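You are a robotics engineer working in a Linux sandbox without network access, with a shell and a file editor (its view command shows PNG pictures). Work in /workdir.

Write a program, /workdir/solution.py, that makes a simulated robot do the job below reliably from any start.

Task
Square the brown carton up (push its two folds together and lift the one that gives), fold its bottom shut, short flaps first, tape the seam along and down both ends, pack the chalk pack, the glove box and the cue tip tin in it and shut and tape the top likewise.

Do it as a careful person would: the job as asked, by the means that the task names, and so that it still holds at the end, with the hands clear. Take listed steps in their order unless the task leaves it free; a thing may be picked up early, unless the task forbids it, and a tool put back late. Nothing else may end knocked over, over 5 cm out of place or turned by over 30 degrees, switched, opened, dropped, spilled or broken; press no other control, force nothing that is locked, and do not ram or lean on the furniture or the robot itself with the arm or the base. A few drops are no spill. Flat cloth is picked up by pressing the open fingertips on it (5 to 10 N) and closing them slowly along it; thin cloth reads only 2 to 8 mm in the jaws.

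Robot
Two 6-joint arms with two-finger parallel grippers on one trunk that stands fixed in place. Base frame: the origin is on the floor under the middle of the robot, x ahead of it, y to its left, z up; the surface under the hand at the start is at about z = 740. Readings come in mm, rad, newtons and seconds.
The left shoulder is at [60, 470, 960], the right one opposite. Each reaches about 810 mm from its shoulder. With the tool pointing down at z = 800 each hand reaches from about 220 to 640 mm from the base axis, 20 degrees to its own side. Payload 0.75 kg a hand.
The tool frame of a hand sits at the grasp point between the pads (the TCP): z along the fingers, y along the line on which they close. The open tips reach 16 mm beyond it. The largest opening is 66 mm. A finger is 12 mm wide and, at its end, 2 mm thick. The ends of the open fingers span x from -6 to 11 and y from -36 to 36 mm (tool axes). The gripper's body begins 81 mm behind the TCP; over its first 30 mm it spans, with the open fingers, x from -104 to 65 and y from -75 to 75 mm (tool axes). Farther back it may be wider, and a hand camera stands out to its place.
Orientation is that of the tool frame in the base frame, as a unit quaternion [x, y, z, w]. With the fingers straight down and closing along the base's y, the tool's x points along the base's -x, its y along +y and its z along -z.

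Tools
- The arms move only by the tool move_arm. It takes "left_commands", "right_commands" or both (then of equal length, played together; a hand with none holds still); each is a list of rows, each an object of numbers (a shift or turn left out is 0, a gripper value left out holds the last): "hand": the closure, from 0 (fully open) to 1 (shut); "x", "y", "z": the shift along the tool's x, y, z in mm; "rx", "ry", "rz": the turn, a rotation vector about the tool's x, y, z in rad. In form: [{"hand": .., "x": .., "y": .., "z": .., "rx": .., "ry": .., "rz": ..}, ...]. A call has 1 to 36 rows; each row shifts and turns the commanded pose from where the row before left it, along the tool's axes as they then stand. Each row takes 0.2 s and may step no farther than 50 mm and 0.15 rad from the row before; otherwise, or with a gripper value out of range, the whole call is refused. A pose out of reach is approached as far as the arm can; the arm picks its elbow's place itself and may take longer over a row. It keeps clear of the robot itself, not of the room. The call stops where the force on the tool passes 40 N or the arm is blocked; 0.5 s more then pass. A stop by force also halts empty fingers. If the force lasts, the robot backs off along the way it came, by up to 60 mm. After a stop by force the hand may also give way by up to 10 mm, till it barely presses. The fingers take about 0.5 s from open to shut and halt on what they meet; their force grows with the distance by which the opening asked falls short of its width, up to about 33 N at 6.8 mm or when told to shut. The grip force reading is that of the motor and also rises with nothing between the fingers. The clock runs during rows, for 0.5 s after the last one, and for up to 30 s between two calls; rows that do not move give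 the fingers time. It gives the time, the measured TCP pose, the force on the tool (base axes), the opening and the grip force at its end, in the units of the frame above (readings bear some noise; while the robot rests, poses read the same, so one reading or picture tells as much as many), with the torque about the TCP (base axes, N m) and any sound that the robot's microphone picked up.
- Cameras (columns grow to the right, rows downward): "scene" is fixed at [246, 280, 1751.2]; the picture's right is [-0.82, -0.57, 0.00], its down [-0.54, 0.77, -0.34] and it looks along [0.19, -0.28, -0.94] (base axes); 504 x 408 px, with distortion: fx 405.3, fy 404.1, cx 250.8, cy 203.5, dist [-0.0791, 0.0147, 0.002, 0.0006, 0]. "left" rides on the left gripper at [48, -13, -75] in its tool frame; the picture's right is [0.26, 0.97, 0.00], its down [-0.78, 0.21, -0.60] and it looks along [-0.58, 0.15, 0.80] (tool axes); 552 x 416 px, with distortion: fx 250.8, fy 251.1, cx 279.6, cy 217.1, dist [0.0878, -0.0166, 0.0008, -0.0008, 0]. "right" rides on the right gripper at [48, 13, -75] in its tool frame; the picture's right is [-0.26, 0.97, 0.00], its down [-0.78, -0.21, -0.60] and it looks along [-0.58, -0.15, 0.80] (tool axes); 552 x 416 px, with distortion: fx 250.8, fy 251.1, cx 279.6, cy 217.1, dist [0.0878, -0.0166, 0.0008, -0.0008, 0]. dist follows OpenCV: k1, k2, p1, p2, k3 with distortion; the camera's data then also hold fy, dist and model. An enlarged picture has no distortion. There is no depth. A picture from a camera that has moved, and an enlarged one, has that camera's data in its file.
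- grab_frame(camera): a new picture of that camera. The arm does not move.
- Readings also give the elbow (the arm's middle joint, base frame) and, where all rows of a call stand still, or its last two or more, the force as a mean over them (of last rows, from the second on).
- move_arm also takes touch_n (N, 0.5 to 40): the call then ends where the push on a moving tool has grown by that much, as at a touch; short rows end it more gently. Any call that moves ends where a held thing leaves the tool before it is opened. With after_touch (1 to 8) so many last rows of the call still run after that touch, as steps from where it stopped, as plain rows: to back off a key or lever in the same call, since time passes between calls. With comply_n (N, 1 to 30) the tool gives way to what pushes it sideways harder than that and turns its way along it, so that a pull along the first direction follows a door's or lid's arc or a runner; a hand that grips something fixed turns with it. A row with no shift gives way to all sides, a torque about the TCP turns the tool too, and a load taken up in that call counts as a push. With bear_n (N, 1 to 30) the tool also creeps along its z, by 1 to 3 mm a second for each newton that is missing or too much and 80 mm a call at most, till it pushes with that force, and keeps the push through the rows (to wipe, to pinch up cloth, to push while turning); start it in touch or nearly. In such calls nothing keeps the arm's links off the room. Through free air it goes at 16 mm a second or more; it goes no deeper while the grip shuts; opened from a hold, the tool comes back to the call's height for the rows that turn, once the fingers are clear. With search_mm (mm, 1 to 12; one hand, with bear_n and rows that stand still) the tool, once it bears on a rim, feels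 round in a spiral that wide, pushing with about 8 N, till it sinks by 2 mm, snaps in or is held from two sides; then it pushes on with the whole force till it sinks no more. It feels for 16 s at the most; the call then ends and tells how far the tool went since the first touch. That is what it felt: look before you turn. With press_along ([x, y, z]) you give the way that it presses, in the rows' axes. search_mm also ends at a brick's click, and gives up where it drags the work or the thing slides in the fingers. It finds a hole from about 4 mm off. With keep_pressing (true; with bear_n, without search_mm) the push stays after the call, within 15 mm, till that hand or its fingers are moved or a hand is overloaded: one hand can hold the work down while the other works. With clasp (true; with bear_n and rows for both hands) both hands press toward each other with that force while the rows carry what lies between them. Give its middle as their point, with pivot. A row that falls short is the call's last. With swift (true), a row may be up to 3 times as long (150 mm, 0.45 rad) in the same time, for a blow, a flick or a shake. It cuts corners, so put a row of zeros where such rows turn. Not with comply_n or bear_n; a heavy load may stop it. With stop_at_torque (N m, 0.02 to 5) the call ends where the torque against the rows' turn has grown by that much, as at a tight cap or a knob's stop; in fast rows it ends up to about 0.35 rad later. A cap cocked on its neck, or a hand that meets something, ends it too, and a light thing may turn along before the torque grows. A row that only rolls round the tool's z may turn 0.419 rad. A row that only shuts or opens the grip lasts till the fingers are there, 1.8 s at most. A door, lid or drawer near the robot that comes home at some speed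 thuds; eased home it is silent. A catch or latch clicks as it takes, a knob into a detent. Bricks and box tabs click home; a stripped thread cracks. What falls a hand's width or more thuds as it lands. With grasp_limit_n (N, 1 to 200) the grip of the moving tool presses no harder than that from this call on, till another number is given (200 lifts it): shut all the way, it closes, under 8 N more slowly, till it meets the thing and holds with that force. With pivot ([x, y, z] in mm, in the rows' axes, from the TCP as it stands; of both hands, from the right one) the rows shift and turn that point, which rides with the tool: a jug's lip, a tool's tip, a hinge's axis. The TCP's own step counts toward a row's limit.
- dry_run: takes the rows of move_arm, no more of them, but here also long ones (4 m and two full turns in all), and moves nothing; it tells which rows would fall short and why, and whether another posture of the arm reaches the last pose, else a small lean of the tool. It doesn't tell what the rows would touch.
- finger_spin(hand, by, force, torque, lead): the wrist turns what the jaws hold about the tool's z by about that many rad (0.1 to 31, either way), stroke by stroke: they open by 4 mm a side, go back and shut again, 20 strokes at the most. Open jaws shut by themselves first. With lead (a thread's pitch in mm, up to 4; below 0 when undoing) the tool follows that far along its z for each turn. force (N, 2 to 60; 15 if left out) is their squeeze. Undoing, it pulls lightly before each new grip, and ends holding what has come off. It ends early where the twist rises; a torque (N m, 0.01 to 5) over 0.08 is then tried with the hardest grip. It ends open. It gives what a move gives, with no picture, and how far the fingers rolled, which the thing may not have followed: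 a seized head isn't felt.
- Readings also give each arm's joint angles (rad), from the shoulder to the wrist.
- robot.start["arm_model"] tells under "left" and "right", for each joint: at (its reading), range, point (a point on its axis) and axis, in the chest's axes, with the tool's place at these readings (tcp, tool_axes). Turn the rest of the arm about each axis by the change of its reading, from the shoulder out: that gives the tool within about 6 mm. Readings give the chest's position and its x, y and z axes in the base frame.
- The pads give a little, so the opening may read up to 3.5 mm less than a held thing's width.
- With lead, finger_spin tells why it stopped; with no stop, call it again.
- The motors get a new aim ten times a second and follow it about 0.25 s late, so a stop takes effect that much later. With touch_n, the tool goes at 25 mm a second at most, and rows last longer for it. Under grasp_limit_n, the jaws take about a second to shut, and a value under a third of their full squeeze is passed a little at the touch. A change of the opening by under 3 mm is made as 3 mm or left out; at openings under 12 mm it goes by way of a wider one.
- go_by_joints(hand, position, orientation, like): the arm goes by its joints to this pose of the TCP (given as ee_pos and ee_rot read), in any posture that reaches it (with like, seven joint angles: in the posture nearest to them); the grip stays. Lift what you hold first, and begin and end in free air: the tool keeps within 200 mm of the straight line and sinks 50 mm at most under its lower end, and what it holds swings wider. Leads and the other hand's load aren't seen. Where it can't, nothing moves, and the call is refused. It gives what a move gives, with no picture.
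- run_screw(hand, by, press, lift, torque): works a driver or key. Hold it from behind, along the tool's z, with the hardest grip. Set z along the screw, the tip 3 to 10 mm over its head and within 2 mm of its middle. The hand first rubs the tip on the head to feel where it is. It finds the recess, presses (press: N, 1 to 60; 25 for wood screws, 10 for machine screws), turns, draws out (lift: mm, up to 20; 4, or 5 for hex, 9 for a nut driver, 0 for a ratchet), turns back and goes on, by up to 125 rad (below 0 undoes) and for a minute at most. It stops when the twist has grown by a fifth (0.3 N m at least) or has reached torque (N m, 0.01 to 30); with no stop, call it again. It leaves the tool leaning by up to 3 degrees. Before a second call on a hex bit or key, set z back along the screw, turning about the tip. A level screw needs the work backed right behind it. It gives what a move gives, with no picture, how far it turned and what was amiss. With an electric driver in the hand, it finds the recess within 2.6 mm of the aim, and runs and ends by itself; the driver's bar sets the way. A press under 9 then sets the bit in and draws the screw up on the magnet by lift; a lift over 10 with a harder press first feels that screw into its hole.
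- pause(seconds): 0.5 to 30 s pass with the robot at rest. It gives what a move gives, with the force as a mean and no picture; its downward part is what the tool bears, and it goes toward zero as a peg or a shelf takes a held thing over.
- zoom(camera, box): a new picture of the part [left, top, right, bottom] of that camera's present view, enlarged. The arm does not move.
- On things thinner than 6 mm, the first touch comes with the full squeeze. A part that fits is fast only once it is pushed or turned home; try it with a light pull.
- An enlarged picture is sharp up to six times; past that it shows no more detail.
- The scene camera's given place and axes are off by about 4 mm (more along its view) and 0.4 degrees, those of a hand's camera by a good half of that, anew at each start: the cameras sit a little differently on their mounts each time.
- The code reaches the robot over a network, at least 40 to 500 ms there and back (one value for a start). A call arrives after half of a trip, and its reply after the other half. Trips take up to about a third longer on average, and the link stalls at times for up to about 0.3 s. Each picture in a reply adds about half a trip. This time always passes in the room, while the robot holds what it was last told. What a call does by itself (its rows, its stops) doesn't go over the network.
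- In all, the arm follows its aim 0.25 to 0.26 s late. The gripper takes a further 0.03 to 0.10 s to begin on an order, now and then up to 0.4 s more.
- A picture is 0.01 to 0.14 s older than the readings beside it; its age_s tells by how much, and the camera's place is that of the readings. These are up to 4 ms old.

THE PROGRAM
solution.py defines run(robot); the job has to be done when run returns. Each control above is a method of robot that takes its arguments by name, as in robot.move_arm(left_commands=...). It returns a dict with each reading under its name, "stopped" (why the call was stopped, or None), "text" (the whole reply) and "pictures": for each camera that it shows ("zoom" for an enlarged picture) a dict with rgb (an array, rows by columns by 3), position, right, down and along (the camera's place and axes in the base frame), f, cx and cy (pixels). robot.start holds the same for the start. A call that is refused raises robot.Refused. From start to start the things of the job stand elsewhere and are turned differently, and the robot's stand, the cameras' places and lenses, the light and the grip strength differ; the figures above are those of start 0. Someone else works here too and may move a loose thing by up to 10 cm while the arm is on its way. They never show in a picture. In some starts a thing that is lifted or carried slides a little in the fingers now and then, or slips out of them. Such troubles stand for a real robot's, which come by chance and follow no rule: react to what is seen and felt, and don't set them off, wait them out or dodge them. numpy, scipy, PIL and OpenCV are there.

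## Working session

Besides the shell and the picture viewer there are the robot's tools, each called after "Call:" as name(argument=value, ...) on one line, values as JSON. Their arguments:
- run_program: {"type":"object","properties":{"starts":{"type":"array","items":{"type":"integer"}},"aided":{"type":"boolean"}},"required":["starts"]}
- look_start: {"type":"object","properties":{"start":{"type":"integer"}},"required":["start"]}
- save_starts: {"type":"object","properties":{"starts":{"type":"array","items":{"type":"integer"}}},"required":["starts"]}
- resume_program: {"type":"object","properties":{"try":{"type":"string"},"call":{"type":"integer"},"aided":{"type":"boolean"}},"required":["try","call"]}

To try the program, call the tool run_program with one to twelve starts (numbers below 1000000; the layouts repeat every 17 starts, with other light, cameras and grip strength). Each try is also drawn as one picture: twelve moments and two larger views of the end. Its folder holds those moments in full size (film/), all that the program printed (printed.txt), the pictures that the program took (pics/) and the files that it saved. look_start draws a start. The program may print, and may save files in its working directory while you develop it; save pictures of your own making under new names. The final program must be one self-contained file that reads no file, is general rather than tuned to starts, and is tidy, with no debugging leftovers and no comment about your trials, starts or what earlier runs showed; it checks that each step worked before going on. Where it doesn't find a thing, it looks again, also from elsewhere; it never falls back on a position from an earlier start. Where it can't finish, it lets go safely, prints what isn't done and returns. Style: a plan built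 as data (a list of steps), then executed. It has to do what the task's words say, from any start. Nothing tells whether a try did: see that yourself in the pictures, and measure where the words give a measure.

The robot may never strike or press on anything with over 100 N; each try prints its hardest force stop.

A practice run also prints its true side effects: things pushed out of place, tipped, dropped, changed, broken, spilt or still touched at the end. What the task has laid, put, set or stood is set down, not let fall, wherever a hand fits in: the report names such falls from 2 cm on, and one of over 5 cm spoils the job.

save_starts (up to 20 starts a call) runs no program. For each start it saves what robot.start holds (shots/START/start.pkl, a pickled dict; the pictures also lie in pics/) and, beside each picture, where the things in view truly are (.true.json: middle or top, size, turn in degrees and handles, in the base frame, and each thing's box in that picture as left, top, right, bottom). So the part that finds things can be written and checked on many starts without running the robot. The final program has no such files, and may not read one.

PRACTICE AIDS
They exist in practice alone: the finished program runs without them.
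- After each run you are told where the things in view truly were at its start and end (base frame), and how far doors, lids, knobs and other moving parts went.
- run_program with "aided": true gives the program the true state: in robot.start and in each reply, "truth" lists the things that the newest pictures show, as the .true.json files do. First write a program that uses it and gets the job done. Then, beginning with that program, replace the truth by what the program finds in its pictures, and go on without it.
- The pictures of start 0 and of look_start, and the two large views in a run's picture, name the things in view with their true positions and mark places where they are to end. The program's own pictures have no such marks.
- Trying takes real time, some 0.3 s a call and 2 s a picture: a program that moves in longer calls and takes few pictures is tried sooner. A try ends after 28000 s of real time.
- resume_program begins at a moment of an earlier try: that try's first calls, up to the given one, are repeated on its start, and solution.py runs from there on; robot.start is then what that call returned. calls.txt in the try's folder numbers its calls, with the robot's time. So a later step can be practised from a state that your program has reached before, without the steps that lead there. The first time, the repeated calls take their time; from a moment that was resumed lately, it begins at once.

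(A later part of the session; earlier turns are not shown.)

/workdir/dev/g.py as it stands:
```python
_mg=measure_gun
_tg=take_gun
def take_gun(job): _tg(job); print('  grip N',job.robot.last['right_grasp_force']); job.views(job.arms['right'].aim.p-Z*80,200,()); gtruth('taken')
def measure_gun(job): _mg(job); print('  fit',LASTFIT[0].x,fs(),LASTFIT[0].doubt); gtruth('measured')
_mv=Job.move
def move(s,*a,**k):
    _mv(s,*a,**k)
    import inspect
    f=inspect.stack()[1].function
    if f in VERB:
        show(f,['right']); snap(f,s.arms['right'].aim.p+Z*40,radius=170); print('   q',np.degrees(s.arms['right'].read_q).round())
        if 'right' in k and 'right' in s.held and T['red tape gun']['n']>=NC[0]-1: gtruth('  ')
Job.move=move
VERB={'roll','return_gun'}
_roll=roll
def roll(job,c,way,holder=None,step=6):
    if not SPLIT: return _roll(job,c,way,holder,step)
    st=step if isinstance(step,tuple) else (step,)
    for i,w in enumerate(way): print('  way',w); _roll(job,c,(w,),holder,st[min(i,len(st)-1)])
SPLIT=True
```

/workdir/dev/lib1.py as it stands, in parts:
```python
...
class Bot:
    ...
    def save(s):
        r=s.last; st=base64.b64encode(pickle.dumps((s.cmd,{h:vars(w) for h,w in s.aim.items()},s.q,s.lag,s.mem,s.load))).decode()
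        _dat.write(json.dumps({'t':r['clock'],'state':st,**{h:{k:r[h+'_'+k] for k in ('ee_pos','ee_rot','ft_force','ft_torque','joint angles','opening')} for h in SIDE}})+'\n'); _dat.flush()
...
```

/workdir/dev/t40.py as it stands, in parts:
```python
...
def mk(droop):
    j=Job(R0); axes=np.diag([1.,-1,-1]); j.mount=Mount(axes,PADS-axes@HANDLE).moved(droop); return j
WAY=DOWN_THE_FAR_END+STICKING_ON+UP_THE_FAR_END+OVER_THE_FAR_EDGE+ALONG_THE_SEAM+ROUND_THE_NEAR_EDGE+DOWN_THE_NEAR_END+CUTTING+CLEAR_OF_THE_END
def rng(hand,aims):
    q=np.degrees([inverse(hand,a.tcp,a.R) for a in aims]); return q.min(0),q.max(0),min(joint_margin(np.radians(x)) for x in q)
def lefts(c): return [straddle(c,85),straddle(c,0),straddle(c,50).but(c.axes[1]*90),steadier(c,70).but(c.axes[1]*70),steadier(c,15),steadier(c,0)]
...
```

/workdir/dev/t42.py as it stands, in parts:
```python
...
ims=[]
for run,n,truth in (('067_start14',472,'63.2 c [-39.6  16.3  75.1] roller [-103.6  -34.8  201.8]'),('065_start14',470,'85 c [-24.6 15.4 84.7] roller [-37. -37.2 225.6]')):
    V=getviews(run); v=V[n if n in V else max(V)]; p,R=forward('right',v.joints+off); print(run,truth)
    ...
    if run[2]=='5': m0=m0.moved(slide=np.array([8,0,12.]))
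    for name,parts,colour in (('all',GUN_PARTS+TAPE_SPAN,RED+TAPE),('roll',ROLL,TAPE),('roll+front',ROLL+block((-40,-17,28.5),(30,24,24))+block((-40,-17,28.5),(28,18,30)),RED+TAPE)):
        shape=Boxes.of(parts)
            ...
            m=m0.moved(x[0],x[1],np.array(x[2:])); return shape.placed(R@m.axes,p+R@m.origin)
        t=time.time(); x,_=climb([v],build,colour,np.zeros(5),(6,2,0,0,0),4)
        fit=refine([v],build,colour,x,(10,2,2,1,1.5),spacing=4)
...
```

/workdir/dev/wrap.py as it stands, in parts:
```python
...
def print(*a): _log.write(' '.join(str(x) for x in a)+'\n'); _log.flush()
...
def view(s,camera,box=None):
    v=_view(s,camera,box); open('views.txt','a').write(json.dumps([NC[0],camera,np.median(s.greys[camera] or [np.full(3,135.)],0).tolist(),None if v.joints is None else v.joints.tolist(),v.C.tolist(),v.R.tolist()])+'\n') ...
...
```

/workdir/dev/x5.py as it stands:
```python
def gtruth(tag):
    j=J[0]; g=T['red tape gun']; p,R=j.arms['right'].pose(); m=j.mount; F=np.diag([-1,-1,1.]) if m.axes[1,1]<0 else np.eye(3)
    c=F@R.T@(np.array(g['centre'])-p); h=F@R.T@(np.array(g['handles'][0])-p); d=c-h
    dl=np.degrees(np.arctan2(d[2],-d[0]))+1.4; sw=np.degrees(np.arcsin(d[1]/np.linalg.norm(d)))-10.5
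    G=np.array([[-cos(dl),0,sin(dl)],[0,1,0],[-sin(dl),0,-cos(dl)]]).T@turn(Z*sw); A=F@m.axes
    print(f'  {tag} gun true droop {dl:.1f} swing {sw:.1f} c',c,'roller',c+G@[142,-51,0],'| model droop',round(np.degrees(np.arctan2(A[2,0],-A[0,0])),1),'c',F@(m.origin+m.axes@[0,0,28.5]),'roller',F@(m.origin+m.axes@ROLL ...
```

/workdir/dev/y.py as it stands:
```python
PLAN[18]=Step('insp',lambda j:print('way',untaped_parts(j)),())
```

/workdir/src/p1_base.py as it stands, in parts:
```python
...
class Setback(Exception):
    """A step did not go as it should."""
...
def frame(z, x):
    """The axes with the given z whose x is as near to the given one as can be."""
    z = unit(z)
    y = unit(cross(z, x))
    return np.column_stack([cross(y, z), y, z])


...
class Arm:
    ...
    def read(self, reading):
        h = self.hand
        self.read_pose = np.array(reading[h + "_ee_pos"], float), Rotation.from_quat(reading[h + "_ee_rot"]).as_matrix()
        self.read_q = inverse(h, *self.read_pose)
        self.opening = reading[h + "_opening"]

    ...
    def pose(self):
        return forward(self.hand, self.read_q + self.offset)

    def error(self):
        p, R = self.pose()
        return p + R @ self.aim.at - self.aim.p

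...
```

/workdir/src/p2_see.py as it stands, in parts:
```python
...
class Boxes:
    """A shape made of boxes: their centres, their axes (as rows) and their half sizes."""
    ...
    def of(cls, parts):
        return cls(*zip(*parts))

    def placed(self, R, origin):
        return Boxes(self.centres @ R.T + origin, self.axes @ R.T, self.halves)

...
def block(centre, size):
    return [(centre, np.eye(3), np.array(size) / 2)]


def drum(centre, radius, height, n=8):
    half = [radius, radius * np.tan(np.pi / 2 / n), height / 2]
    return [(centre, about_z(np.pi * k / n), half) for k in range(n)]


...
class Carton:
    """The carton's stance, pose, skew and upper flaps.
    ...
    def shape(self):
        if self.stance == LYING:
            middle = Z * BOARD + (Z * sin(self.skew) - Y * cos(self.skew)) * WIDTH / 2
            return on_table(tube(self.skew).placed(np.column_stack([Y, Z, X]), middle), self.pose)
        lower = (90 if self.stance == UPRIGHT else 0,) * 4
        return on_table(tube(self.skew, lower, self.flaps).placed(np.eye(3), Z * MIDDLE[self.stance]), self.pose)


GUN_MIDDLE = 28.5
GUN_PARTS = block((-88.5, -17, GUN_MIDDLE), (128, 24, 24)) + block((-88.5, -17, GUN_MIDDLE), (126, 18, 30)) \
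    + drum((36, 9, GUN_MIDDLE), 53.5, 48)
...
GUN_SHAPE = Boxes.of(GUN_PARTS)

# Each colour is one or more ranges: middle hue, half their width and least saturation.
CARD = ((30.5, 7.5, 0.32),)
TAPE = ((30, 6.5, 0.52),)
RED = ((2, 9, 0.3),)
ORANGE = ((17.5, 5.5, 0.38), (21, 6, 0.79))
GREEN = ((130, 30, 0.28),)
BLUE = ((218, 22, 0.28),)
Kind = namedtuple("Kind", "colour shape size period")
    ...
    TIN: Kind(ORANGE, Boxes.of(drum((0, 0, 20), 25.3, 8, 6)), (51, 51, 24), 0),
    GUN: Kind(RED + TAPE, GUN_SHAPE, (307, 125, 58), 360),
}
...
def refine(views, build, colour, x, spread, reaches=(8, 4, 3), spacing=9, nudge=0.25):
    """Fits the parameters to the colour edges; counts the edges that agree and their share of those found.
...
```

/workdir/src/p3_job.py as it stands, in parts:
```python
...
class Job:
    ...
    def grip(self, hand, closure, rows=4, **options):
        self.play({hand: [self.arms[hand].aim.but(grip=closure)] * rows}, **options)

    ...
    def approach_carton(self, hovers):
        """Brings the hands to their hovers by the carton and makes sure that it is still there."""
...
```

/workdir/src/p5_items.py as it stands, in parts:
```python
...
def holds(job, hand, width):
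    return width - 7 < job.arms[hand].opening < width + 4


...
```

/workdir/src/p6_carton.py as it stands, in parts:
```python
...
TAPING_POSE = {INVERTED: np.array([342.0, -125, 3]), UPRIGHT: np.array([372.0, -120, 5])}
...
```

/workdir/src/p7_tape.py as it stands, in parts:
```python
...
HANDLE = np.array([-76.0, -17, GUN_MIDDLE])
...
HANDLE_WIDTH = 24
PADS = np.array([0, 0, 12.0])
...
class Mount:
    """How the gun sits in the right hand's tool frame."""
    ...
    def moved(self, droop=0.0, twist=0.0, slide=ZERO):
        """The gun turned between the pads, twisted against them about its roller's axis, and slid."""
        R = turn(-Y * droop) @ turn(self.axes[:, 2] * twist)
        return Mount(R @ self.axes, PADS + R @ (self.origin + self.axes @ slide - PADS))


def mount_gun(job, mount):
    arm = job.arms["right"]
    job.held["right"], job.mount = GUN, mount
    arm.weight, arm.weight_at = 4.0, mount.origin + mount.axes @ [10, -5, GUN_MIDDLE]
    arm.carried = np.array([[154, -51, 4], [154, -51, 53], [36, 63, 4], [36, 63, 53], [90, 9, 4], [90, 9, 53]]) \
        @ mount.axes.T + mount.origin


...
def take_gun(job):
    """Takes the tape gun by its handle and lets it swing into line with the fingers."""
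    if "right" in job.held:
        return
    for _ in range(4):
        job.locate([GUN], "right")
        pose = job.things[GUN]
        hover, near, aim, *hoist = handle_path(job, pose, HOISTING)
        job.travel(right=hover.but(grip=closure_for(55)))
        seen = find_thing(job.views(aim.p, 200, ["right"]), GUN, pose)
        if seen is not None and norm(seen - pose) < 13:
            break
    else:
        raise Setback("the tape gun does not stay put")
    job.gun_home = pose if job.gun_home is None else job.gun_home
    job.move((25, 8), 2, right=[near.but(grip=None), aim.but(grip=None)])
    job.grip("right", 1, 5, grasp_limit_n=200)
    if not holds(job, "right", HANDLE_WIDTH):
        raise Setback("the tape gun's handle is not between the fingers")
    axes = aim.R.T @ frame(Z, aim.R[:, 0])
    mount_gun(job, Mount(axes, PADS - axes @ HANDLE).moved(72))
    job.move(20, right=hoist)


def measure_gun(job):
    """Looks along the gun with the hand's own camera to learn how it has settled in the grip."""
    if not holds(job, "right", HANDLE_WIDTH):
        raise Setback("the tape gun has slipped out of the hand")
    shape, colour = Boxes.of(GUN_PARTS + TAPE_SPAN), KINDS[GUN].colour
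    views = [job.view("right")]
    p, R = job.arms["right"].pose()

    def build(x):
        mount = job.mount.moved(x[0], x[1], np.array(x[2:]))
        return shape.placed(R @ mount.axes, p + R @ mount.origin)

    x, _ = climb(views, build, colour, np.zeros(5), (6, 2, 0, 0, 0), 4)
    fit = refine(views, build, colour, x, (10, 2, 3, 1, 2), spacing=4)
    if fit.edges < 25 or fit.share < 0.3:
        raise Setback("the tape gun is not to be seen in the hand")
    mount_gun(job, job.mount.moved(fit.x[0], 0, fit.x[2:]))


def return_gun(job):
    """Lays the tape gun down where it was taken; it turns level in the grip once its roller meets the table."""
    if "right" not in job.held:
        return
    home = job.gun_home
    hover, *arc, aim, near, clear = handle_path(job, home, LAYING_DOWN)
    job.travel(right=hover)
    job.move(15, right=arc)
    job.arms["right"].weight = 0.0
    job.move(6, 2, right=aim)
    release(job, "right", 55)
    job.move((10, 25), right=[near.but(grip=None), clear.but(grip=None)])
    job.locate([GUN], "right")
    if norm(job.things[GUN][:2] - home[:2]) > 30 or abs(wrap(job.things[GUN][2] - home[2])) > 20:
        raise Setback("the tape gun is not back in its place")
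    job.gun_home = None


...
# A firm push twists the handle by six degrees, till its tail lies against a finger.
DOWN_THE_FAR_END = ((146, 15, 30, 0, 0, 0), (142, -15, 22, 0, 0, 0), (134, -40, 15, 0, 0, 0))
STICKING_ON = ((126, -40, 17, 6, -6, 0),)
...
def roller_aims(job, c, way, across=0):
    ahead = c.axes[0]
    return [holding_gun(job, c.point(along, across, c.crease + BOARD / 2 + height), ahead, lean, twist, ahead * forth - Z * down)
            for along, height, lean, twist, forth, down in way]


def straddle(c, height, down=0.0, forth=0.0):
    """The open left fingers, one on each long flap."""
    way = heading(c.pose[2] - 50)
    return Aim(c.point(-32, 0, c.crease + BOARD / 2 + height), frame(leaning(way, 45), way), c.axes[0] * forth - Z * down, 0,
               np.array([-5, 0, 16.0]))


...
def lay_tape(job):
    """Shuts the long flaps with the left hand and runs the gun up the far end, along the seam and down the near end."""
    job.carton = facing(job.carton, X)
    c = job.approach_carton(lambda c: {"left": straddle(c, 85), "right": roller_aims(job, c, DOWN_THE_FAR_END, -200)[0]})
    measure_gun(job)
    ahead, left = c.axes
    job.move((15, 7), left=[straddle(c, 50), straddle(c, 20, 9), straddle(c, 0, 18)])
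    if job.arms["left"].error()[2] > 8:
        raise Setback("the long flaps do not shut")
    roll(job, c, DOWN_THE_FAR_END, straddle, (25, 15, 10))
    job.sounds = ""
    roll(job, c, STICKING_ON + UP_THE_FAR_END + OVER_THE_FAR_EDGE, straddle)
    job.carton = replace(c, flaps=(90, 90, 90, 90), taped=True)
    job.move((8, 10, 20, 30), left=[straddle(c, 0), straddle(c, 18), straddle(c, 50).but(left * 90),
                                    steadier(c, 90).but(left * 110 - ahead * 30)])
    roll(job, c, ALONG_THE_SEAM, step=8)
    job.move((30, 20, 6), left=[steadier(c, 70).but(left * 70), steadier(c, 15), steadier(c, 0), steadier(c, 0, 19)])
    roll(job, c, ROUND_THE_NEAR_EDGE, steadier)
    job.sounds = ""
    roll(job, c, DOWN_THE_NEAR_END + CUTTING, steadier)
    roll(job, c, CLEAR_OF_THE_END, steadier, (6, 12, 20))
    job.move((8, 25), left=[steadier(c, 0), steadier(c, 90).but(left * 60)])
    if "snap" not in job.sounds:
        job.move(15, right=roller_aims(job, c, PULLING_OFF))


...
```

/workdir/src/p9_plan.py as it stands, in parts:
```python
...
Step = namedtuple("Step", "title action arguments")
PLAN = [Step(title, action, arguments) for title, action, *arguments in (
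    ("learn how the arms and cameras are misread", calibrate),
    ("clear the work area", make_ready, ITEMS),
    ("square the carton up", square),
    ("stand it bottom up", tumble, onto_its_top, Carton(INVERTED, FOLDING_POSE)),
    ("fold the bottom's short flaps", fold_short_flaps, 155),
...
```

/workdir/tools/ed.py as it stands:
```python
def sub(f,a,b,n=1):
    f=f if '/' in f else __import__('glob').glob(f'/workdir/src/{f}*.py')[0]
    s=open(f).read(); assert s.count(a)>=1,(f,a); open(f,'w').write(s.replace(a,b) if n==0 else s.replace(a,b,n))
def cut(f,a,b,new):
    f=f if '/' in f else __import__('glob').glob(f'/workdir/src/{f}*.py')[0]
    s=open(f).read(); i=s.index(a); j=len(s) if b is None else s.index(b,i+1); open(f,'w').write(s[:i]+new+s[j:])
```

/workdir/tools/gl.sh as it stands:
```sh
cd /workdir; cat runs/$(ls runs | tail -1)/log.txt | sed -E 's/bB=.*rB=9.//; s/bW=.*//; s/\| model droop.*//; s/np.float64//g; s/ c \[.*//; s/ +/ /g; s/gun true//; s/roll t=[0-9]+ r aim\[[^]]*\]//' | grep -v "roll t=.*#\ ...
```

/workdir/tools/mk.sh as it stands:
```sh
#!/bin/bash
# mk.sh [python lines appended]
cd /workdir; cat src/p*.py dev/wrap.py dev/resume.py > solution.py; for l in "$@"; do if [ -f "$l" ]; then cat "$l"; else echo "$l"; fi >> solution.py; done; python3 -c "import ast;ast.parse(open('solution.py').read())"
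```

View /tmp/a.png

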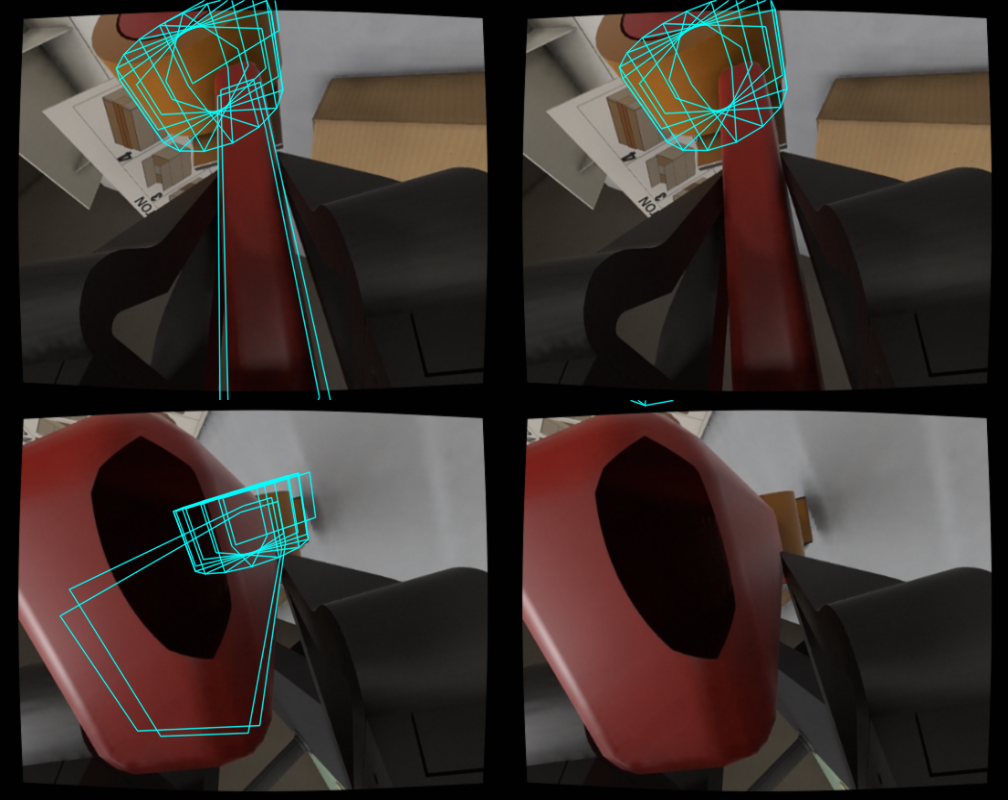

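```bash
cd /workdir && sed -i "s/('065_start14',470/('065_start14',465/; s/RED+TAPE/WARM/g; s/ROLL,TAPE)/ROLL,WARM)/; s/^ims=\[\]/ims=[]; WARM=((15,27,0.25),)/; s/t=time.time(); x,_=climb/v.dusk=0.38; t=time.time(); x,_=climb/" dev/t42.py && python3 dev/t42.py
```

```text
067_start14 63.2 c [-39.6  16.3  75.1] roller [-103.6  -34.8  201.8]
  all [3.75 2.25] [ 3.95  1.98  2.9  -0.38  0.02] 18 0.46 0.9482154163026832 droop 76.0 c [-19.17  16.62  88.54] roller [-53.64 -34.38 226.29] 0.0
  roll [0.  1.5] [-9.09  0.58 -0.46 -0.19 -0.14] 34 0.87 0.89584197446897 droop 62.9 c [-34.27  16.81  79.31] roller [-98.94 -34.19 205.74] 0.0
  roll+front [-0.75  1.5 ] [-9.37  0.3  -0.72  0.16  0.07] 40 0.89 0.8165013361483865 droop 62.6 c [-34.67  17.16  78.82] roller [-99.94 -33.84 204.93] 0.0
065_start14 85 c [-24.6 15.4 84.7] roller [-37. -37.2 225.6]
  all [13.5  -1.25] [13.46 -1.19 -1.12  0.65  0.23] 25 0.52 0.7243353629420117 droop 85.5 c [-18.75  17.65  93.65] roller [-29.98 -33.35 235.21] 0.0
  roll [10.5  1.5] [ 9.48  1.22 -5.74 -0.4  -0.28] 61 0.74 0.42488805127331847 droop 81.5 c [-23.18  16.6   87.66] roller [-44.21 -34.4  228.09] 0.0
  roll+front [10.5  1. ] [ 9.61  0.89 -7.08 -0.42  0.24] 76 0.9 0.41399068653690124 droop 81.6 c [-23.33  16.58  86.32] roller [-44.04 -34.42 226.8 ] 0.0
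[455, 456, 457, 458, 460, 461, 463, 464, 468, 470, 471, 472] [-38.93  19.35  76.45]
```

View /tmp/a.png

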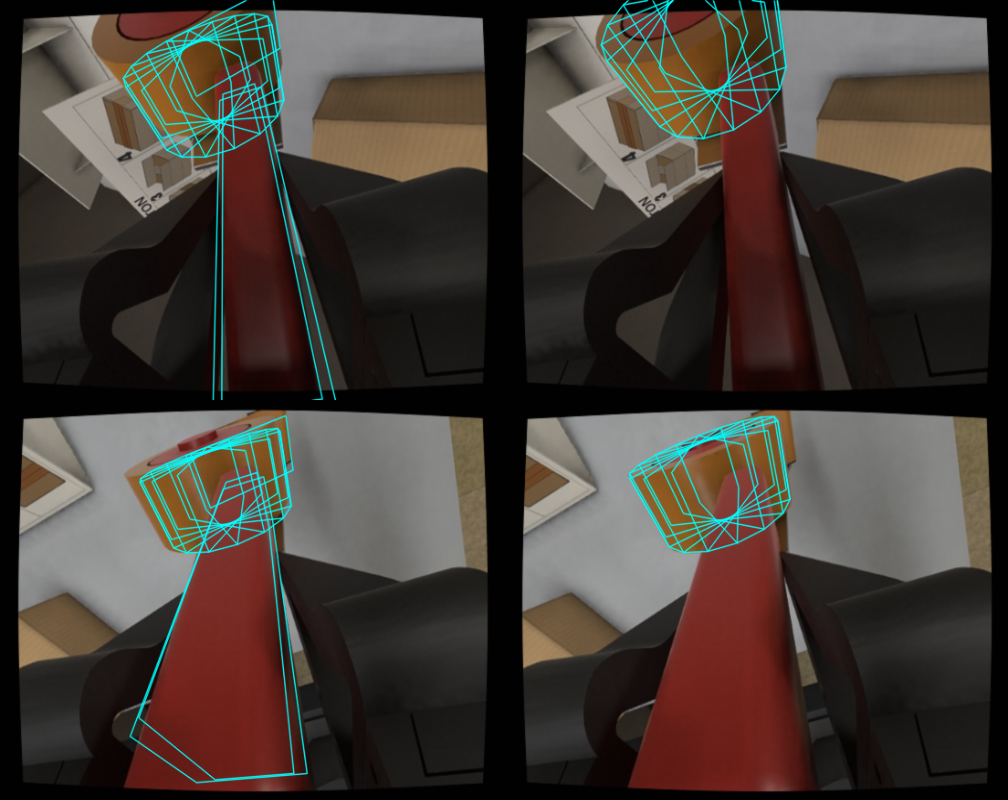

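```bash
cd /workdir && python3 - <<'EOF'
exec(open('tools/ed.py').read())
cut('p2','GUN_PARTS =','# Each colour','''TAPE_ROLL = drum((36, 9, GUN_MIDDLE), 53.5, 48)


def gun_handle(length):
    """So much of the rounded handle as lies next to the roll."""
    middle = (-24 - length / 2, -17, GUN_MIDDLE)
    return block(middle, (length, 24, 24)) + block(middle, (length - 2, 18, 30))


''')
sub('p2','GUN: Kind(RED + TAPE, GUN_SHAPE,','GUN: Kind(RED + TAPE, Boxes.of(TAPE_ROLL + gun_handle(129)),')
sub('p2','RED = ((2, 9, 0.3),)\n','RED = ((2, 9, 0.3),)\nWARM = ((15, 27, 0.25),)\n')
cut('p7','    shape, colour = Boxes.of(GUN_PARTS','def return_gun','''    shape, views = Boxes.of(TAPE_ROLL + gun_handle(30)), [job.view("right")]
    p, R = job.arms["right"].pose()

    def build(x):
        mount = job.mount.moved(x[0], x[1], np.array(x[2:]))
        return shape.placed(R @ mount.axes, p + R @ mount.origin)

    fit = max((refine(views, build, WARM, [droop, 0, 0, 0, 0], (10, 2, 3, 1, 2), (14, 8, 4, 3), 4)
               for droop in range(-15, 16, 5)), key=lambda fit: fit.edges)
    if fit.edges < 25 or fit.share < 0.6:
        raise Setback("the tape gun is not to be seen in the hand")
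    mount_gun(job, job.mount.moved(fit.x[0], 0, fit.x[2:]))
    if not 60 < job.mount.droop < 90:
        raise Setback("the tape gun hangs askew in the hand")


''')
cut('p7','    job.grip("right", 1, 5, grasp_limit_n=200)','def measure_gun','''    miss = aim.R.T @ job.arms["right"].error() * [1, 0, 1]
    job.grip("right", 1, 7, grasp_limit_n=16)
    if not holds(job, "right", HANDLE_WIDTH):
        raise Setback("the tape gun's handle is not between the fingers")
    axes = aim.R.T @ frame(Z, aim.R[:, 0])
    mount_gun(job, Mount(axes, PADS - axes @ HANDLE - miss).moved(72))
    job.move(20, right=hoist)
    job.grip("right", 1, 3, grasp_limit_n=200)


''')
sub('p7','''    c = job.approach_carton(lambda c: {"left": straddle(c, 85), "right": roller_aims(job, c, DOWN_THE_FAR_END, -200)[0]})
''','''    c = job.approach_carton(lambda c: {"left": straddle(c, 85), "right": roller_aims(job, c, BESIDE_THE_CARTON, -240)[0]})
''')
sub('p7','''    roll(job, c, DOWN_THE_FAR_END, straddle, (25, 15, 10))
''','''    job.move(30, right=roller_aims(job, c, DOWN_THE_FAR_END, -120)[0])
    roll(job, c, DOWN_THE_FAR_END, straddle, (25, 15, 10))
''')
sub('p7','DOWN_THE_FAR_END = (','BESIDE_THE_CARTON = ((80, 0, 10, 0, 0, 0),)\nDOWN_THE_FAR_END = (')
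EOF
grep -n "GUN_PARTS\|GUN_SHAPE\|TAPE_SPAN" src/*.py; sed -i 's/^_mg=measure_gun/_mg=measure_gun/; s/^def measure_gun(job):.*/def measure_gun(job):\n    try: _mg(job)\n    finally: job.views(job.arms["right"].aim.p+Z*100,200,()); gtruth("measured")/' dev/g.py
cat > dev/z.py <<'EOF'
_ts=tape_seam
def ts(job): job.carton=replace(job.carton,flaps=(52,88,52,88)); _ts(job)
PLAN[16]=Step('tape',ts,())
EOF
tools/mk.sh dev/x5.py dev/g.py dev/y.py dev/z.py "LAST=18"
```

```text
(no output)
```

Call:
resume_program(try="066_start14", call=454, aided=true)

```text
start 14: the program ran to its end; ended at 725 s after 21 calls; force stops 0; side effects: carton back top is still touched; carton front top is still touched; tape gun is still touched; picture: runs/068_start14/film.png
truly, at the start (base frame, mm): brown carton middle [351.0, -79.0, 742.0], turned -67.0 degrees; chalk pack middle [354.0, 232.0, 753.0], turned -168.0 degrees; brown carton inside top [310.0, -96.0, 818.0], turned -67.0 degrees; glove box middle [481.0, 130.0, 756.0], turned 114.0 degrees; cue tip tin middle [527.0, -5.0, 752.0], turned 6.0 degrees; brown carton front bottom flap middle [269.0, -113.0, 742.0], turned to 0.0 degrees (shut 90.0, open 0.0); brown carton left bottom flap middle [260.0, -79.0, 748.0], turned to 0.0 degrees (shut 90.0, open 0.0); brown carton left wall middle [338.0, -47.0, 748.0], turned to 2.0 degrees (shut 90.0, open 0.0); brown carton back wall middle [409.0, -218.0, 751.0], turned to 178.0 degrees (shut 90.0, open 0.0); brown carton back bottom flap middle [327.0, -252.0, 751.0], turned to 0.0 degrees (shut 90.0, open 0.0); brown carton left top flap middle [416.0, -14.0, 748.0], turned to 0.0 degrees (shut 90.0, open 0.0); brown carton front top flap middle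 [434.0, -45.0, 742.0], turned to 0.0 degrees (shut 90.0, open 0.0); brown carton right bottom flap middle [344.0, -283.0, 744.0], turned to -0.0 degrees (shut 90.0, open 0.0); brown carton right wall middle [423.0, -250.0, 744.0], turned to 2.0 degrees (shut 90.0, open 0.0); brown carton back top flap middle [491.0, -184.0, 751.0], turned to 0.0 degrees (shut 90.0, open 0.0); brown carton right top flap middle [501.0, -218.0, 744.0], turned to -0.0 degrees (shut 90.0, open 0.0)
truly, at the end (base frame, mm): brown carton middle [360.0, -52.0, 792.0], turned 10.0 degrees; chalk pack middle [457.0, -107.0, 760.0], turned -81.0 degrees; brown carton inside top [373.0, -127.0, 748.0], turned 10.0 degrees; glove box middle [402.0, -108.0, 762.0], turned -84.0 degrees; brown carton front top flap middle [366.0, -85.0, 862.0], turned to 61.0 degrees (shut 90.0, open 0.0); brown carton left top flap middle [304.0, -138.0, 840.0], turned to 89.1 degrees (shut 90.0, open 0.0); brown carton back top flap middle [387.0, -167.0, 857.0], turned to 69.1 degrees (shut 90.0, open 0.0); red tape gun middle [501.0, -341.0, 996.0], turned 28.0 degrees; brown carton right top flap middle [450.0, -116.0, 840.0], turned to 89.1 degrees (shut 90.0, open 0.0); brown carton left wall middle [267.0, -146.0, 792.0], turned to 87.4 degrees (shut 90.0, open 0.0); brown carton back wall middle [393.0, -202.0, 792.0], turned to 92.5 degrees (shut 90.0, open 0.0); brown carton left bottom flap middle [304.0, -138.0, 745.0], turned to 89.7 degrees (shut 90.0, open 0.0); brown carton back bottom flap middle [387.0, -164.0, 742.0], turned to 90.0 degrees (shut 90.0, open 0.0); brown carton right bottom flap middle [450.0, -115.0, 745.0], turned to 89.7 degrees (shut 90.0, open 0.0); leaflet middle [736.0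, -53.0, 873.0], turned -91.0 degrees
truly, parts that move: brown carton front bottom flap turns from 90 (shut) to 0 (open) degrees: 0 at the start, 0 to 0 on the way, 0 at the end; brown carton left bottom flap turns from 90 (shut) to 0 (open) degrees: 0 at the start, 0 to 89.7 on the way, 89.7 at the end; brown carton left wall turns from 90 (shut) to 0 (open) degrees: 2 at the start, 2 to 87.4 on the way, 87.4 at the end; brown carton back wall turns from 90 (shut) to 0 (open) degrees: 178 at the start, 92.5 to 178 on the way, 92.5 at the end; brown carton back bottom flap turns from 90 (shut) to 0 (open) degrees: 0 at the start, 0 to 90 on the way, 90 at the end; brown carton left top flap turns from 90 (shut) to 0 (open) degrees: 0 at the start, 0 to 89.2 on the way, 89.1 at the end; brown carton front top flap turns from 90 (shut) to 0 (open) degrees: 0 at the start, 0 to 61 on the way, 61 at the end; brown carton right bottom flap turns from 90 (shut) to 0 (open) degrees: -0 at the start, -0 to 89.7 on the way, 89.7 at the end
```

```bash
cd /workdir && tools/gl.sh 230; grep -h "taken\|measured" runs/$(ls runs | tail -1)/log.txt
```

```text
== 16 tape t=695 #455 
carton #458 [ 372.5 -112.1 5.6 87.4 51.8 88. 52.8 88. ] n270 s0.97 d1.2 err [ 0.5 0.2 -0.4] bB=90 bt=50 ft=53 lt=89 rt=89 
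tape gun #461 [ 548.9 -497.5 -10.1] n166 s0.80 d1.5 err [ 1.9 1.5 -0.1] 
tape gun #464 [ 547.2 -498.4 -10.2] n91 s0.65 d1.1 err [ 0.2 0.6 -0.2] grip N 23.7 taken droop 79.1 swing 0.2 
carton #472 [ 371.1 -111.3 5.8 87.3 49.5 88. 52.6 88. ] n163 s0.94 d0.8 err [-0.9 1.1 -0.2] bt=50 ft=53 lt=89 rt=89 measured droop 79.1 swing -0.1 ts <tape_seam <lay_tape EXC <run_path>.Setback: the long flaps do not shut 
  taken gun true droop 79.1 swing 0.2 c [-21.8  15.6  83.3] roller [-48.5 -35.  223. ] | model droop 75.0 c [-22.8  17.   88.7] roller [-59.6 -34.  225.9] op 22.0
  measured gun true droop 79.1 swing -0.1 c [-22.5  19.2  83. ] roller [-49.4 -32.  222.4] | model droop 77.2 c [-20.1  16.9  84.7] roller [-51.5 -34.1 223.2] op 22.0
```

```bash
cd /workdir && ls runs/068*/film; python3 - <<'EOF'
from PIL import Image
im=Image.open('/workdir/runs/068_start14/film.png'); print(im.size); W,H=im.size
im.crop((0,int(H*0.58),W,H)).save('/tmp/a.png')
EOF
```

```text
00_695s.png
01_695s.png
02_695s.png
03_695s.png
04_695s.png
05_695s.png
06_695s.png
07_695s.png
08_695s.png
09_725s.png
10_725s.png
11_725s.png
(1280, 1000)
```

View /tmp/a.png

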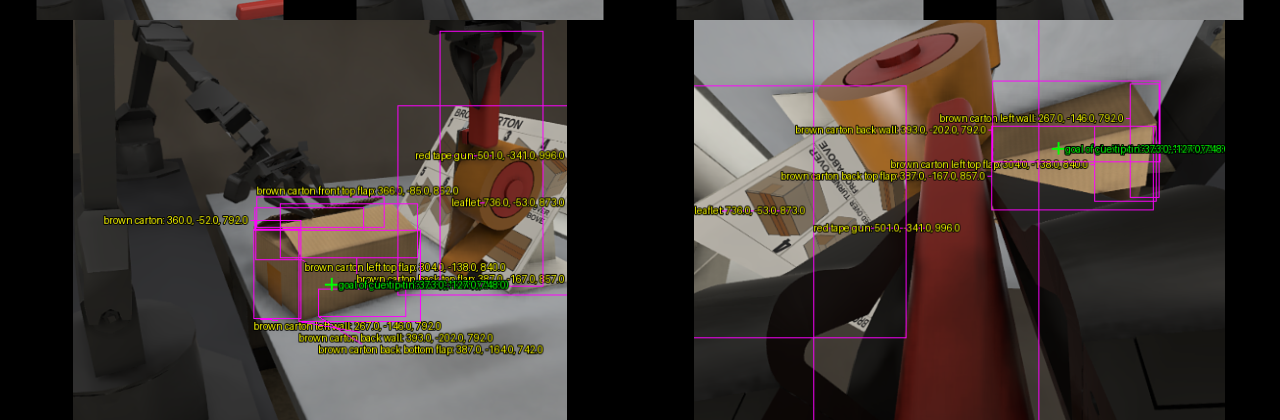

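```bash
cd /workdir && sed -i 's/way = heading(c.pose\[2\] - 50)/way = heading(c.pose[2] - 27)/' src/p7_tape.py && cat > dev/t43.py <<'EOF'
exec(open('/workdir/dev/t40.py').read().split("if __name__")[0])
for st in TAPING_POSE:
  for d in ((0,0,0),(12,-12,5),(-12,-12,5),(12,-12,-5)):
    c=Carton(st,TAPING_POSE[st]+d); print(st,d,*rng('left',lefts(c)),round(rng('right',[a for j in (mk(68),mk(86)) for a in roller_aims(j,c,WAY)+roller_aims(j,c,BESIDE_THE_CARTON,-240)])[2]))
EOF
python3 dev/t43.py; tools/mk.sh dev/x5.py dev/g.py dev/y.py dev/z.py "LAST=18"
```

```text
inverted (0, 0, 0) [-78.  23.  43. -32.  40.  42.] [-51.  45.  84.  45.  69. 120.] 20.567461620609688 19
inverted (12, -12, 5) [-78.  28.  11. -27.  39.  33.] [-52.  60.  75.  45.  83. 126.] -10.772729456960345 16
inverted (-12, -12, 5) [-80.  25.  16. -26.  36.  32.] [-54.  57.  77.  46.  83. 122.] -5.662162071361673 22
inverted (12, -12, -5) [-76.  24.  41. -34.  47.  44.] [-49.  51.  83.  43.  65. 126.] 18.870102869389818 20
upright (0, 0, 0) [-75.  30.  51. -40.  34.  49.] [-48.  52.  88.  53.  59. 113.] 18.39855289349476 29
upright (12, -12, 5) [-75.  34.  31. -34.  32.  39.] [-50.  60.  79.  50.  70. 115.] 8.770375767534867 27
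upright (-12, -12, 5) [-77.  31.  36. -34.  29.  39.] [-52.  58.  81.  51.  69. 112.] 12.12960872271637 35
upright (12, -12, -5) [-73.  31.  43. -40.  39.  50.] [-47.  58.  86.  51.  55. 119.] 11.529354445999397 31
```

Call:
resume_program(try="066_start14", call=454, aided=true)

```text
start 14: the program ran to its end; ended at 814 s after 92 calls; force stops 0; side effects: none; picture: runs/069_start14/film.png
truly, at the start (base frame, mm): brown carton middle [351.0, -79.0, 742.0], turned -67.0 degrees; chalk pack middle [354.0, 232.0, 753.0], turned -168.0 degrees; brown carton inside top [310.0, -96.0, 818.0], turned -67.0 degrees; glove box middle [481.0, 130.0, 756.0], turned 114.0 degrees; cue tip tin middle [527.0, -5.0, 752.0], turned 6.0 degrees; brown carton front bottom flap middle [269.0, -113.0, 742.0], turned to 0.0 degrees (shut 90.0, open 0.0); brown carton left bottom flap middle [260.0, -79.0, 748.0], turned to 0.0 degrees (shut 90.0, open 0.0); brown carton left wall middle [338.0, -47.0, 748.0], turned to 2.0 degrees (shut 90.0, open 0.0); brown carton back wall middle [409.0, -218.0, 751.0], turned to 178.0 degrees (shut 90.0, open 0.0); brown carton back bottom flap middle [327.0, -252.0, 751.0], turned to 0.0 degrees (shut 90.0, open 0.0); brown carton left top flap middle [416.0, -14.0, 748.0], turned to 0.0 degrees (shut 90.0, open 0.0); brown carton front top flap middle [434.0, -45.0, 742.0], turned to 0.0 degrees (shut 90.0, open 0.0); brown carton right bottom flap middle [344.0, -283.0, 744.0], turned to -0.0 degrees (shut 90.0, open 0.0); brown carton right wall middle [423.0, -250.0, 744.0], turned to 2.0 degrees (shut 90.0, open 0.0); brown carton back top flap middle [491.0, -184.0, 751.0], turned to 0.0 degrees (shut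 90.0, open 0.0); brown carton right top flap middle [501.0, -218.0, 744.0], turned to -0.0 degrees (shut 90.0, open 0.0)
truly, at the end (base frame, mm): brown carton middle [364.0, -36.0, 792.0], turned 6.0 degrees; brown carton left top flap middle [301.0, -117.0, 839.0], turned to 90.0 degrees (shut 90.0, open 0.0); brown carton right top flap middle [448.0, -106.0, 839.0], turned to 90.2 degrees (shut 90.0, open 0.0); brown carton right wall middle [486.0, -101.0, 792.0], turned to 87.4 degrees (shut 90.0, open 0.0); brown carton left wall middle [263.0, -123.0, 792.0], turned to 87.4 degrees (shut 90.0, open 0.0); brown carton front top flap middle [368.0, -74.0, 843.0], turned to 90.3 degrees (shut 90.0, open 0.0); brown carton back top flap middle [381.0, -150.0, 843.0], turned to 90.2 degrees (shut 90.0, open 0.0); leaflet middle [736.0, -53.0, 873.0], turned -91.0 degrees; brown carton back wall middle [385.0, -188.0, 792.0], turned to 92.6 degrees (shut 90.0, open 0.0); brown carton back bottom flap middle [381.0, -150.0, 742.0], turned to 90.0 degrees (shut 90.0, open 0.0)
truly, parts that move: brown carton front bottom flap turns from 90 (shut) to 0 (open) degrees: 0 at the start, 0 to 90 on the way, 90 at the end; brown carton left bottom flap turns from 90 (shut) to 0 (open) degrees: 0 at the start, 0 to 0 on the way, 0 at the end; brown carton left wall turns from 90 (shut) to 0 (open) degrees: 2 at the start, 2 to 87.5 on the way, 87.4 at the end; brown carton back wall turns from 90 (shut) to 0 (open) degrees: 178 at the start, 92.6 to 178 on the way, 92.6 at the end; brown carton back bottom flap turns from 90 (shut) to 0 (open) degrees: 0 at the start, 0 to 90 on the way, 90 at the end; brown carton left top flap turns from 90 (shut) to 0 (open)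 degrees: 0 at the start, 0 to 90 on the way, 90 at the end; brown carton front top flap turns from 90 (shut) to 0 (open) degrees: 0 at the start, 0 to 90.3 on the way, 90.3 at the end; brown carton right bottom flap turns from 90 (shut) to 0 (open) degrees: -0 at the start, -0 to 89.7 on the way, 89.7 at the end
```

```bash
cd /workdir && tools/gl.sh 230; grep -h "taken\|measured" runs/$(ls runs | tail -1)/log.txt
```

```text
== 16 tape t=695 #455 
carton #458 [ 372.5 -112.1 5.6 87.4 51.8 88. 52.8 88. ] n269 s0.97 d1.2 err [ 0.5 0.2 -0.4] bB=90 bt=50 ft=53 lt=89 rt=89 
tape gun #461 [ 548.5 -497.3 -9.8] n191 s0.91 d1.5 err [1.5 1.7 0.2] 
tape gun #464 [ 548.7 -501. -11.5] n96 s0.68 d1.1 err [ 1.7 -2. -1.5] grip N 23.7 taken droop 82.4 swing -0.7 
carton #472 [ 371.1 -111.4 5.7 87.4 48.2 88. 52.5 88. ] n168 s0.95 d0.7 err [-1. 1. -0.3] bt=50 ft=53 lt=89 rt=89 measured droop 82.4 swing -0.2 
way (146, 15, 30, 0, 0, 0) err[-3.5 -2.2 -2.5] re0.5 F[-6.1 -6.4 -6.5] op22.0 q [ 49. 12. 77. -15. 62. -45.] droop 82.5 swing -0.1 
way (142, -15, 22, 0, 0, 0) err[-0.4 -4.2 -3.4] re0.4 F[-7.4 -7. -8. ] op22.0 q [ 44. 21. 66. -7. 69. -52.] droop 82.5 swing -0.3 
way (134, -40, 15, 0, 0, 0) err[-0.4 -2.3 -2.4] re0.4 F[-9.4 -7.7 -7.2] op22.0 q [ 41. 29. 55. -1. 77. -55.] droop 82.4 swing -0.0 
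way (126, -40, 17, 6, -6, 0) SOUND heard 732.0 rip err[-3.9 1.2 -3. ] re1.1 F[11.6 7.5 -1.8] op23.0 q [ 42. 29. 54. 1. 81. -53.] droop 83.0 swing 6.4 
way (126, -20, 23, 6, -6, 0) err[-3.3 -2.6 -7.6] re1.3 F[14.3 8.4 -0.8] op23.0 q [ 45. 21. 66. -4. 73. -50.] droop 83.1 swing 6.2 
way (126, -4, 29, 6, -6, 0) SOUND heard 735.5 rip err[-3.7 -2.2 -7.4] re1.3 F[12.3 8. -2.7] op23.0 q [ 48. 14. 76. -9. 66. -46.] droop 83.1 swing 7.1 
way (124, 5, 32, 6, -4, 2) err[-6.1 0.1 -4.4] re1.0 F[7.9 6.3 1.2] op22.7 q [ 51. 11. 81. -13. 63. -43.] droop 83.4 swing 6.5 
way (112, 12, 35, 6, -1, 6) SOUND heard 738.4 rip err[ 0.6 -6. -4.7] re0.9 F[6.2 5.7 0.1] op22.7 q [ 53. 6. 87. -17. 60. -39.] droop 83.4 swing 6.2 
way (95, 12, 38, 6, -1, 11) err[-5.6 -4.4 -3.5] re1.3 F[4. 5.4 4.2] op22.7 q [ 58. 2. 95. -22. 57. -32.] droop 83.0 swing 6.3 
way (65, 12, 38, 6, -1, 11) SOUND heard 741.8 rip err[-5.1 -6.5 -3.5] re1.4 F[3.6 5.1 4.1] op22.7 q [ 62. -2. 99. -24. 58. -27.] droop 82.9 swing 6.5 
way (-70, 12, 44, 6, -1, 11) SOUND heard 754.1 rip, rip, rip, rip err[-4. -4.1 -2.8] re1.1 F[0.6 4.6 3.5] op22.7 q [ 92. -12. 115. -40. 67. 7.] droop 82.5 swing 6.1 
way (-95, 12, 46, 6, -1, 11) SOUND heard 760.3 rip err[-2.5 -4.3 -3. ] re0.8 F[ 0.4 -0.6 6.3] op22.7 q [ 99. -11. 116. -43. 71. 14.] droop 83.4 swing 5.5 
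way (-104, 12, 47, 0, 0, 3) err[ 0.8 -4.6 -2.1] re0.8 F[ 0. 0.5 -0.5] op22.0 q [105. -9. 118. -51. 74. 21.] droop 83.2 swing -0.1 
way (-118, 11, 49, -1, 0, 2) err[ 2.2 -4.9 -0.7] re0.8 F[ 0.8 -0.3 -2.9] op22.0 q [110. -7. 119. -53. 77. 27.] droop 83.0 swing -0.7 
way (-130, 5, 52, -1, 0, 0) err[ 4.9 -3.5 2.2] re1.2 F[ 1.1 -0.3 -1.7] op22.0 q [115. -4. 120. -55. 80. 33.] droop 82.7 swing -0.7 
way (-134, -8, 55, -1, 0, 0) err[ 4.4 -2.3 2.5] re1.1 F[-0.1 0.6 -0.9] op22.0 q [118. -0. 122. -57. 80. 39.] droop 83.0 swing -1.8 
way (-126, -14, 52, -6, 6, 0) SOUND heard 767.9 rip err[-2.8 -3. -1.2] re0.9 F[-12.7 2.9 -4.2] op23.0 q [116. -1. 123. -59. 79. 38.] droop 82.9 swing -6.5 
way (-126, -42, 52, -6, 6, 0) SOUND heard 769.6 rip err[-2.1 -2.3 -0.1] re0.7 F[-11.7 -1.6 -0.1] op23.0 q [116. 3. 125. -60. 77. 43.] droop 83.1 swing -6.6 
way (-126, -42, 40, -6, 6, 0) SOUND heard 772.1 snap err[-2.6 -0.5 2. ] re1.5 F[-9.7 -3.2 -6. ] op23.0 q [105. -7. 122. -52. 69. 25.] droop 83.1 swing -6.7 
way (-126, -42, 32, -6, 6, 0) err[-5.7 0.3 2.9] re1.3 F[-10.9 -3.7 -4.2] op23.0 q [ 96. -10. 119. -43. 65. 12.] droop 83.1 swing -6.7 
way (-126, -42, 25, -6, 6, 0) err[-5.5 1.9 1.8] re1.3 F[-10.5 -3.8 -5.2] op24.1 q [ 87. -11. 115. -33. 62. -1.] droop 83.5 swing -7.7 
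way (-145, -42, 32, -1, 0, 0) err[ 4.3 -2.2 2.4] re1.0 F[ 1.2 3.6 -2.5] op22.7 q [ 96. -11. 118. -37. 66. 11.] droop 83.5 swing -6.4 
way (-150, -20, 36, -1, 0, 0) err[ 5. -4.2 0.5] re1.0 F[ 1. 0.5 -7.3] op22.7 q [101. -11. 116. -41. 71. 15.] droop 83.4 swing -6.5 
way (-150, 40, 40, -1, 0, 0) err[ 3.2 -2.4 0.1] re0.8 F[-0.7 0.5 -7.8] op22.7 q [106. -11. 109. -43. 81. 13.] droop 83.6 swing -6.9
== 17 put the
tape gun back t=784 #527 
return_gun t=795 r aim[ 470.7 -501.1 783.5] err[2.4 4.3 1. ] re1.3 F[-3.9 0.5 -0.5] op22.0 
return_gun t=795 #530 [ 372. -112.3 6. ] tilt 90 bt=90 ft=90 lt=90 rt=90 q [ -4. 25. 109. 0. 40. -170.] droop 10.3 swing 0.5 
return_gun t=797 r aim[ 470.7 -501.1 767.5] err[-0. 4.8 -0.2] re1.2 F[-6.9 1.7 3.7] op22.0 
return_gun t=797 #532 [ 372. -112.3 6. ] tilt 90 bt=90 ft=90 lt=90 rt=90 q [ -4. 28. 109. 0. 39. -170.] droop 4.7 swing 0.7 
return_gun t=802 r aim[ 463.9 -499.4 898.5] err[-1.2 3.2 -1.2] re1.5 F[-0.7 0.3 -3.2] op54.7 
return_gun t=802 #535 [ 372. -112.3 6. ] tilt 90 bt=90 ft=90 lt=90 rt=90 q [ -4. 12. 104. 0. 60. -171.] 
tape gun #538 [ 558.3 -498.3 -13. ] n194 s0.93 d1.6 err [1.3 1.7 1. ] 
== 18 insp t=807 #538 
carton #542 [ 372.1 -110.5 5.5 87.4 90. 90. 90. 90. ] n292 s0.92 d1.2 err [ 0.1 1.8 -0.5] bt=90 ft=90 lt=90 rt=90 
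way []
== end t=814 #546 
  taken gun true droop 82.4 swing -0.7 c [-17.5  15.2  84.7] roller [-36.2 -37.5 224.8] | model droop 75.0 c [-22.   17.   88.2] roller [-58.8 -34.  225.4] op 22.0
  measured gun true droop 82.4 swing -0.2 c [-17.7  19.3  83.9] roller [-36.3 -32.3 224.4] | model droop 80.4 c [-15.5  16.9  85.2] roller [-39.3 -34.1 225.2] op 22.0
```

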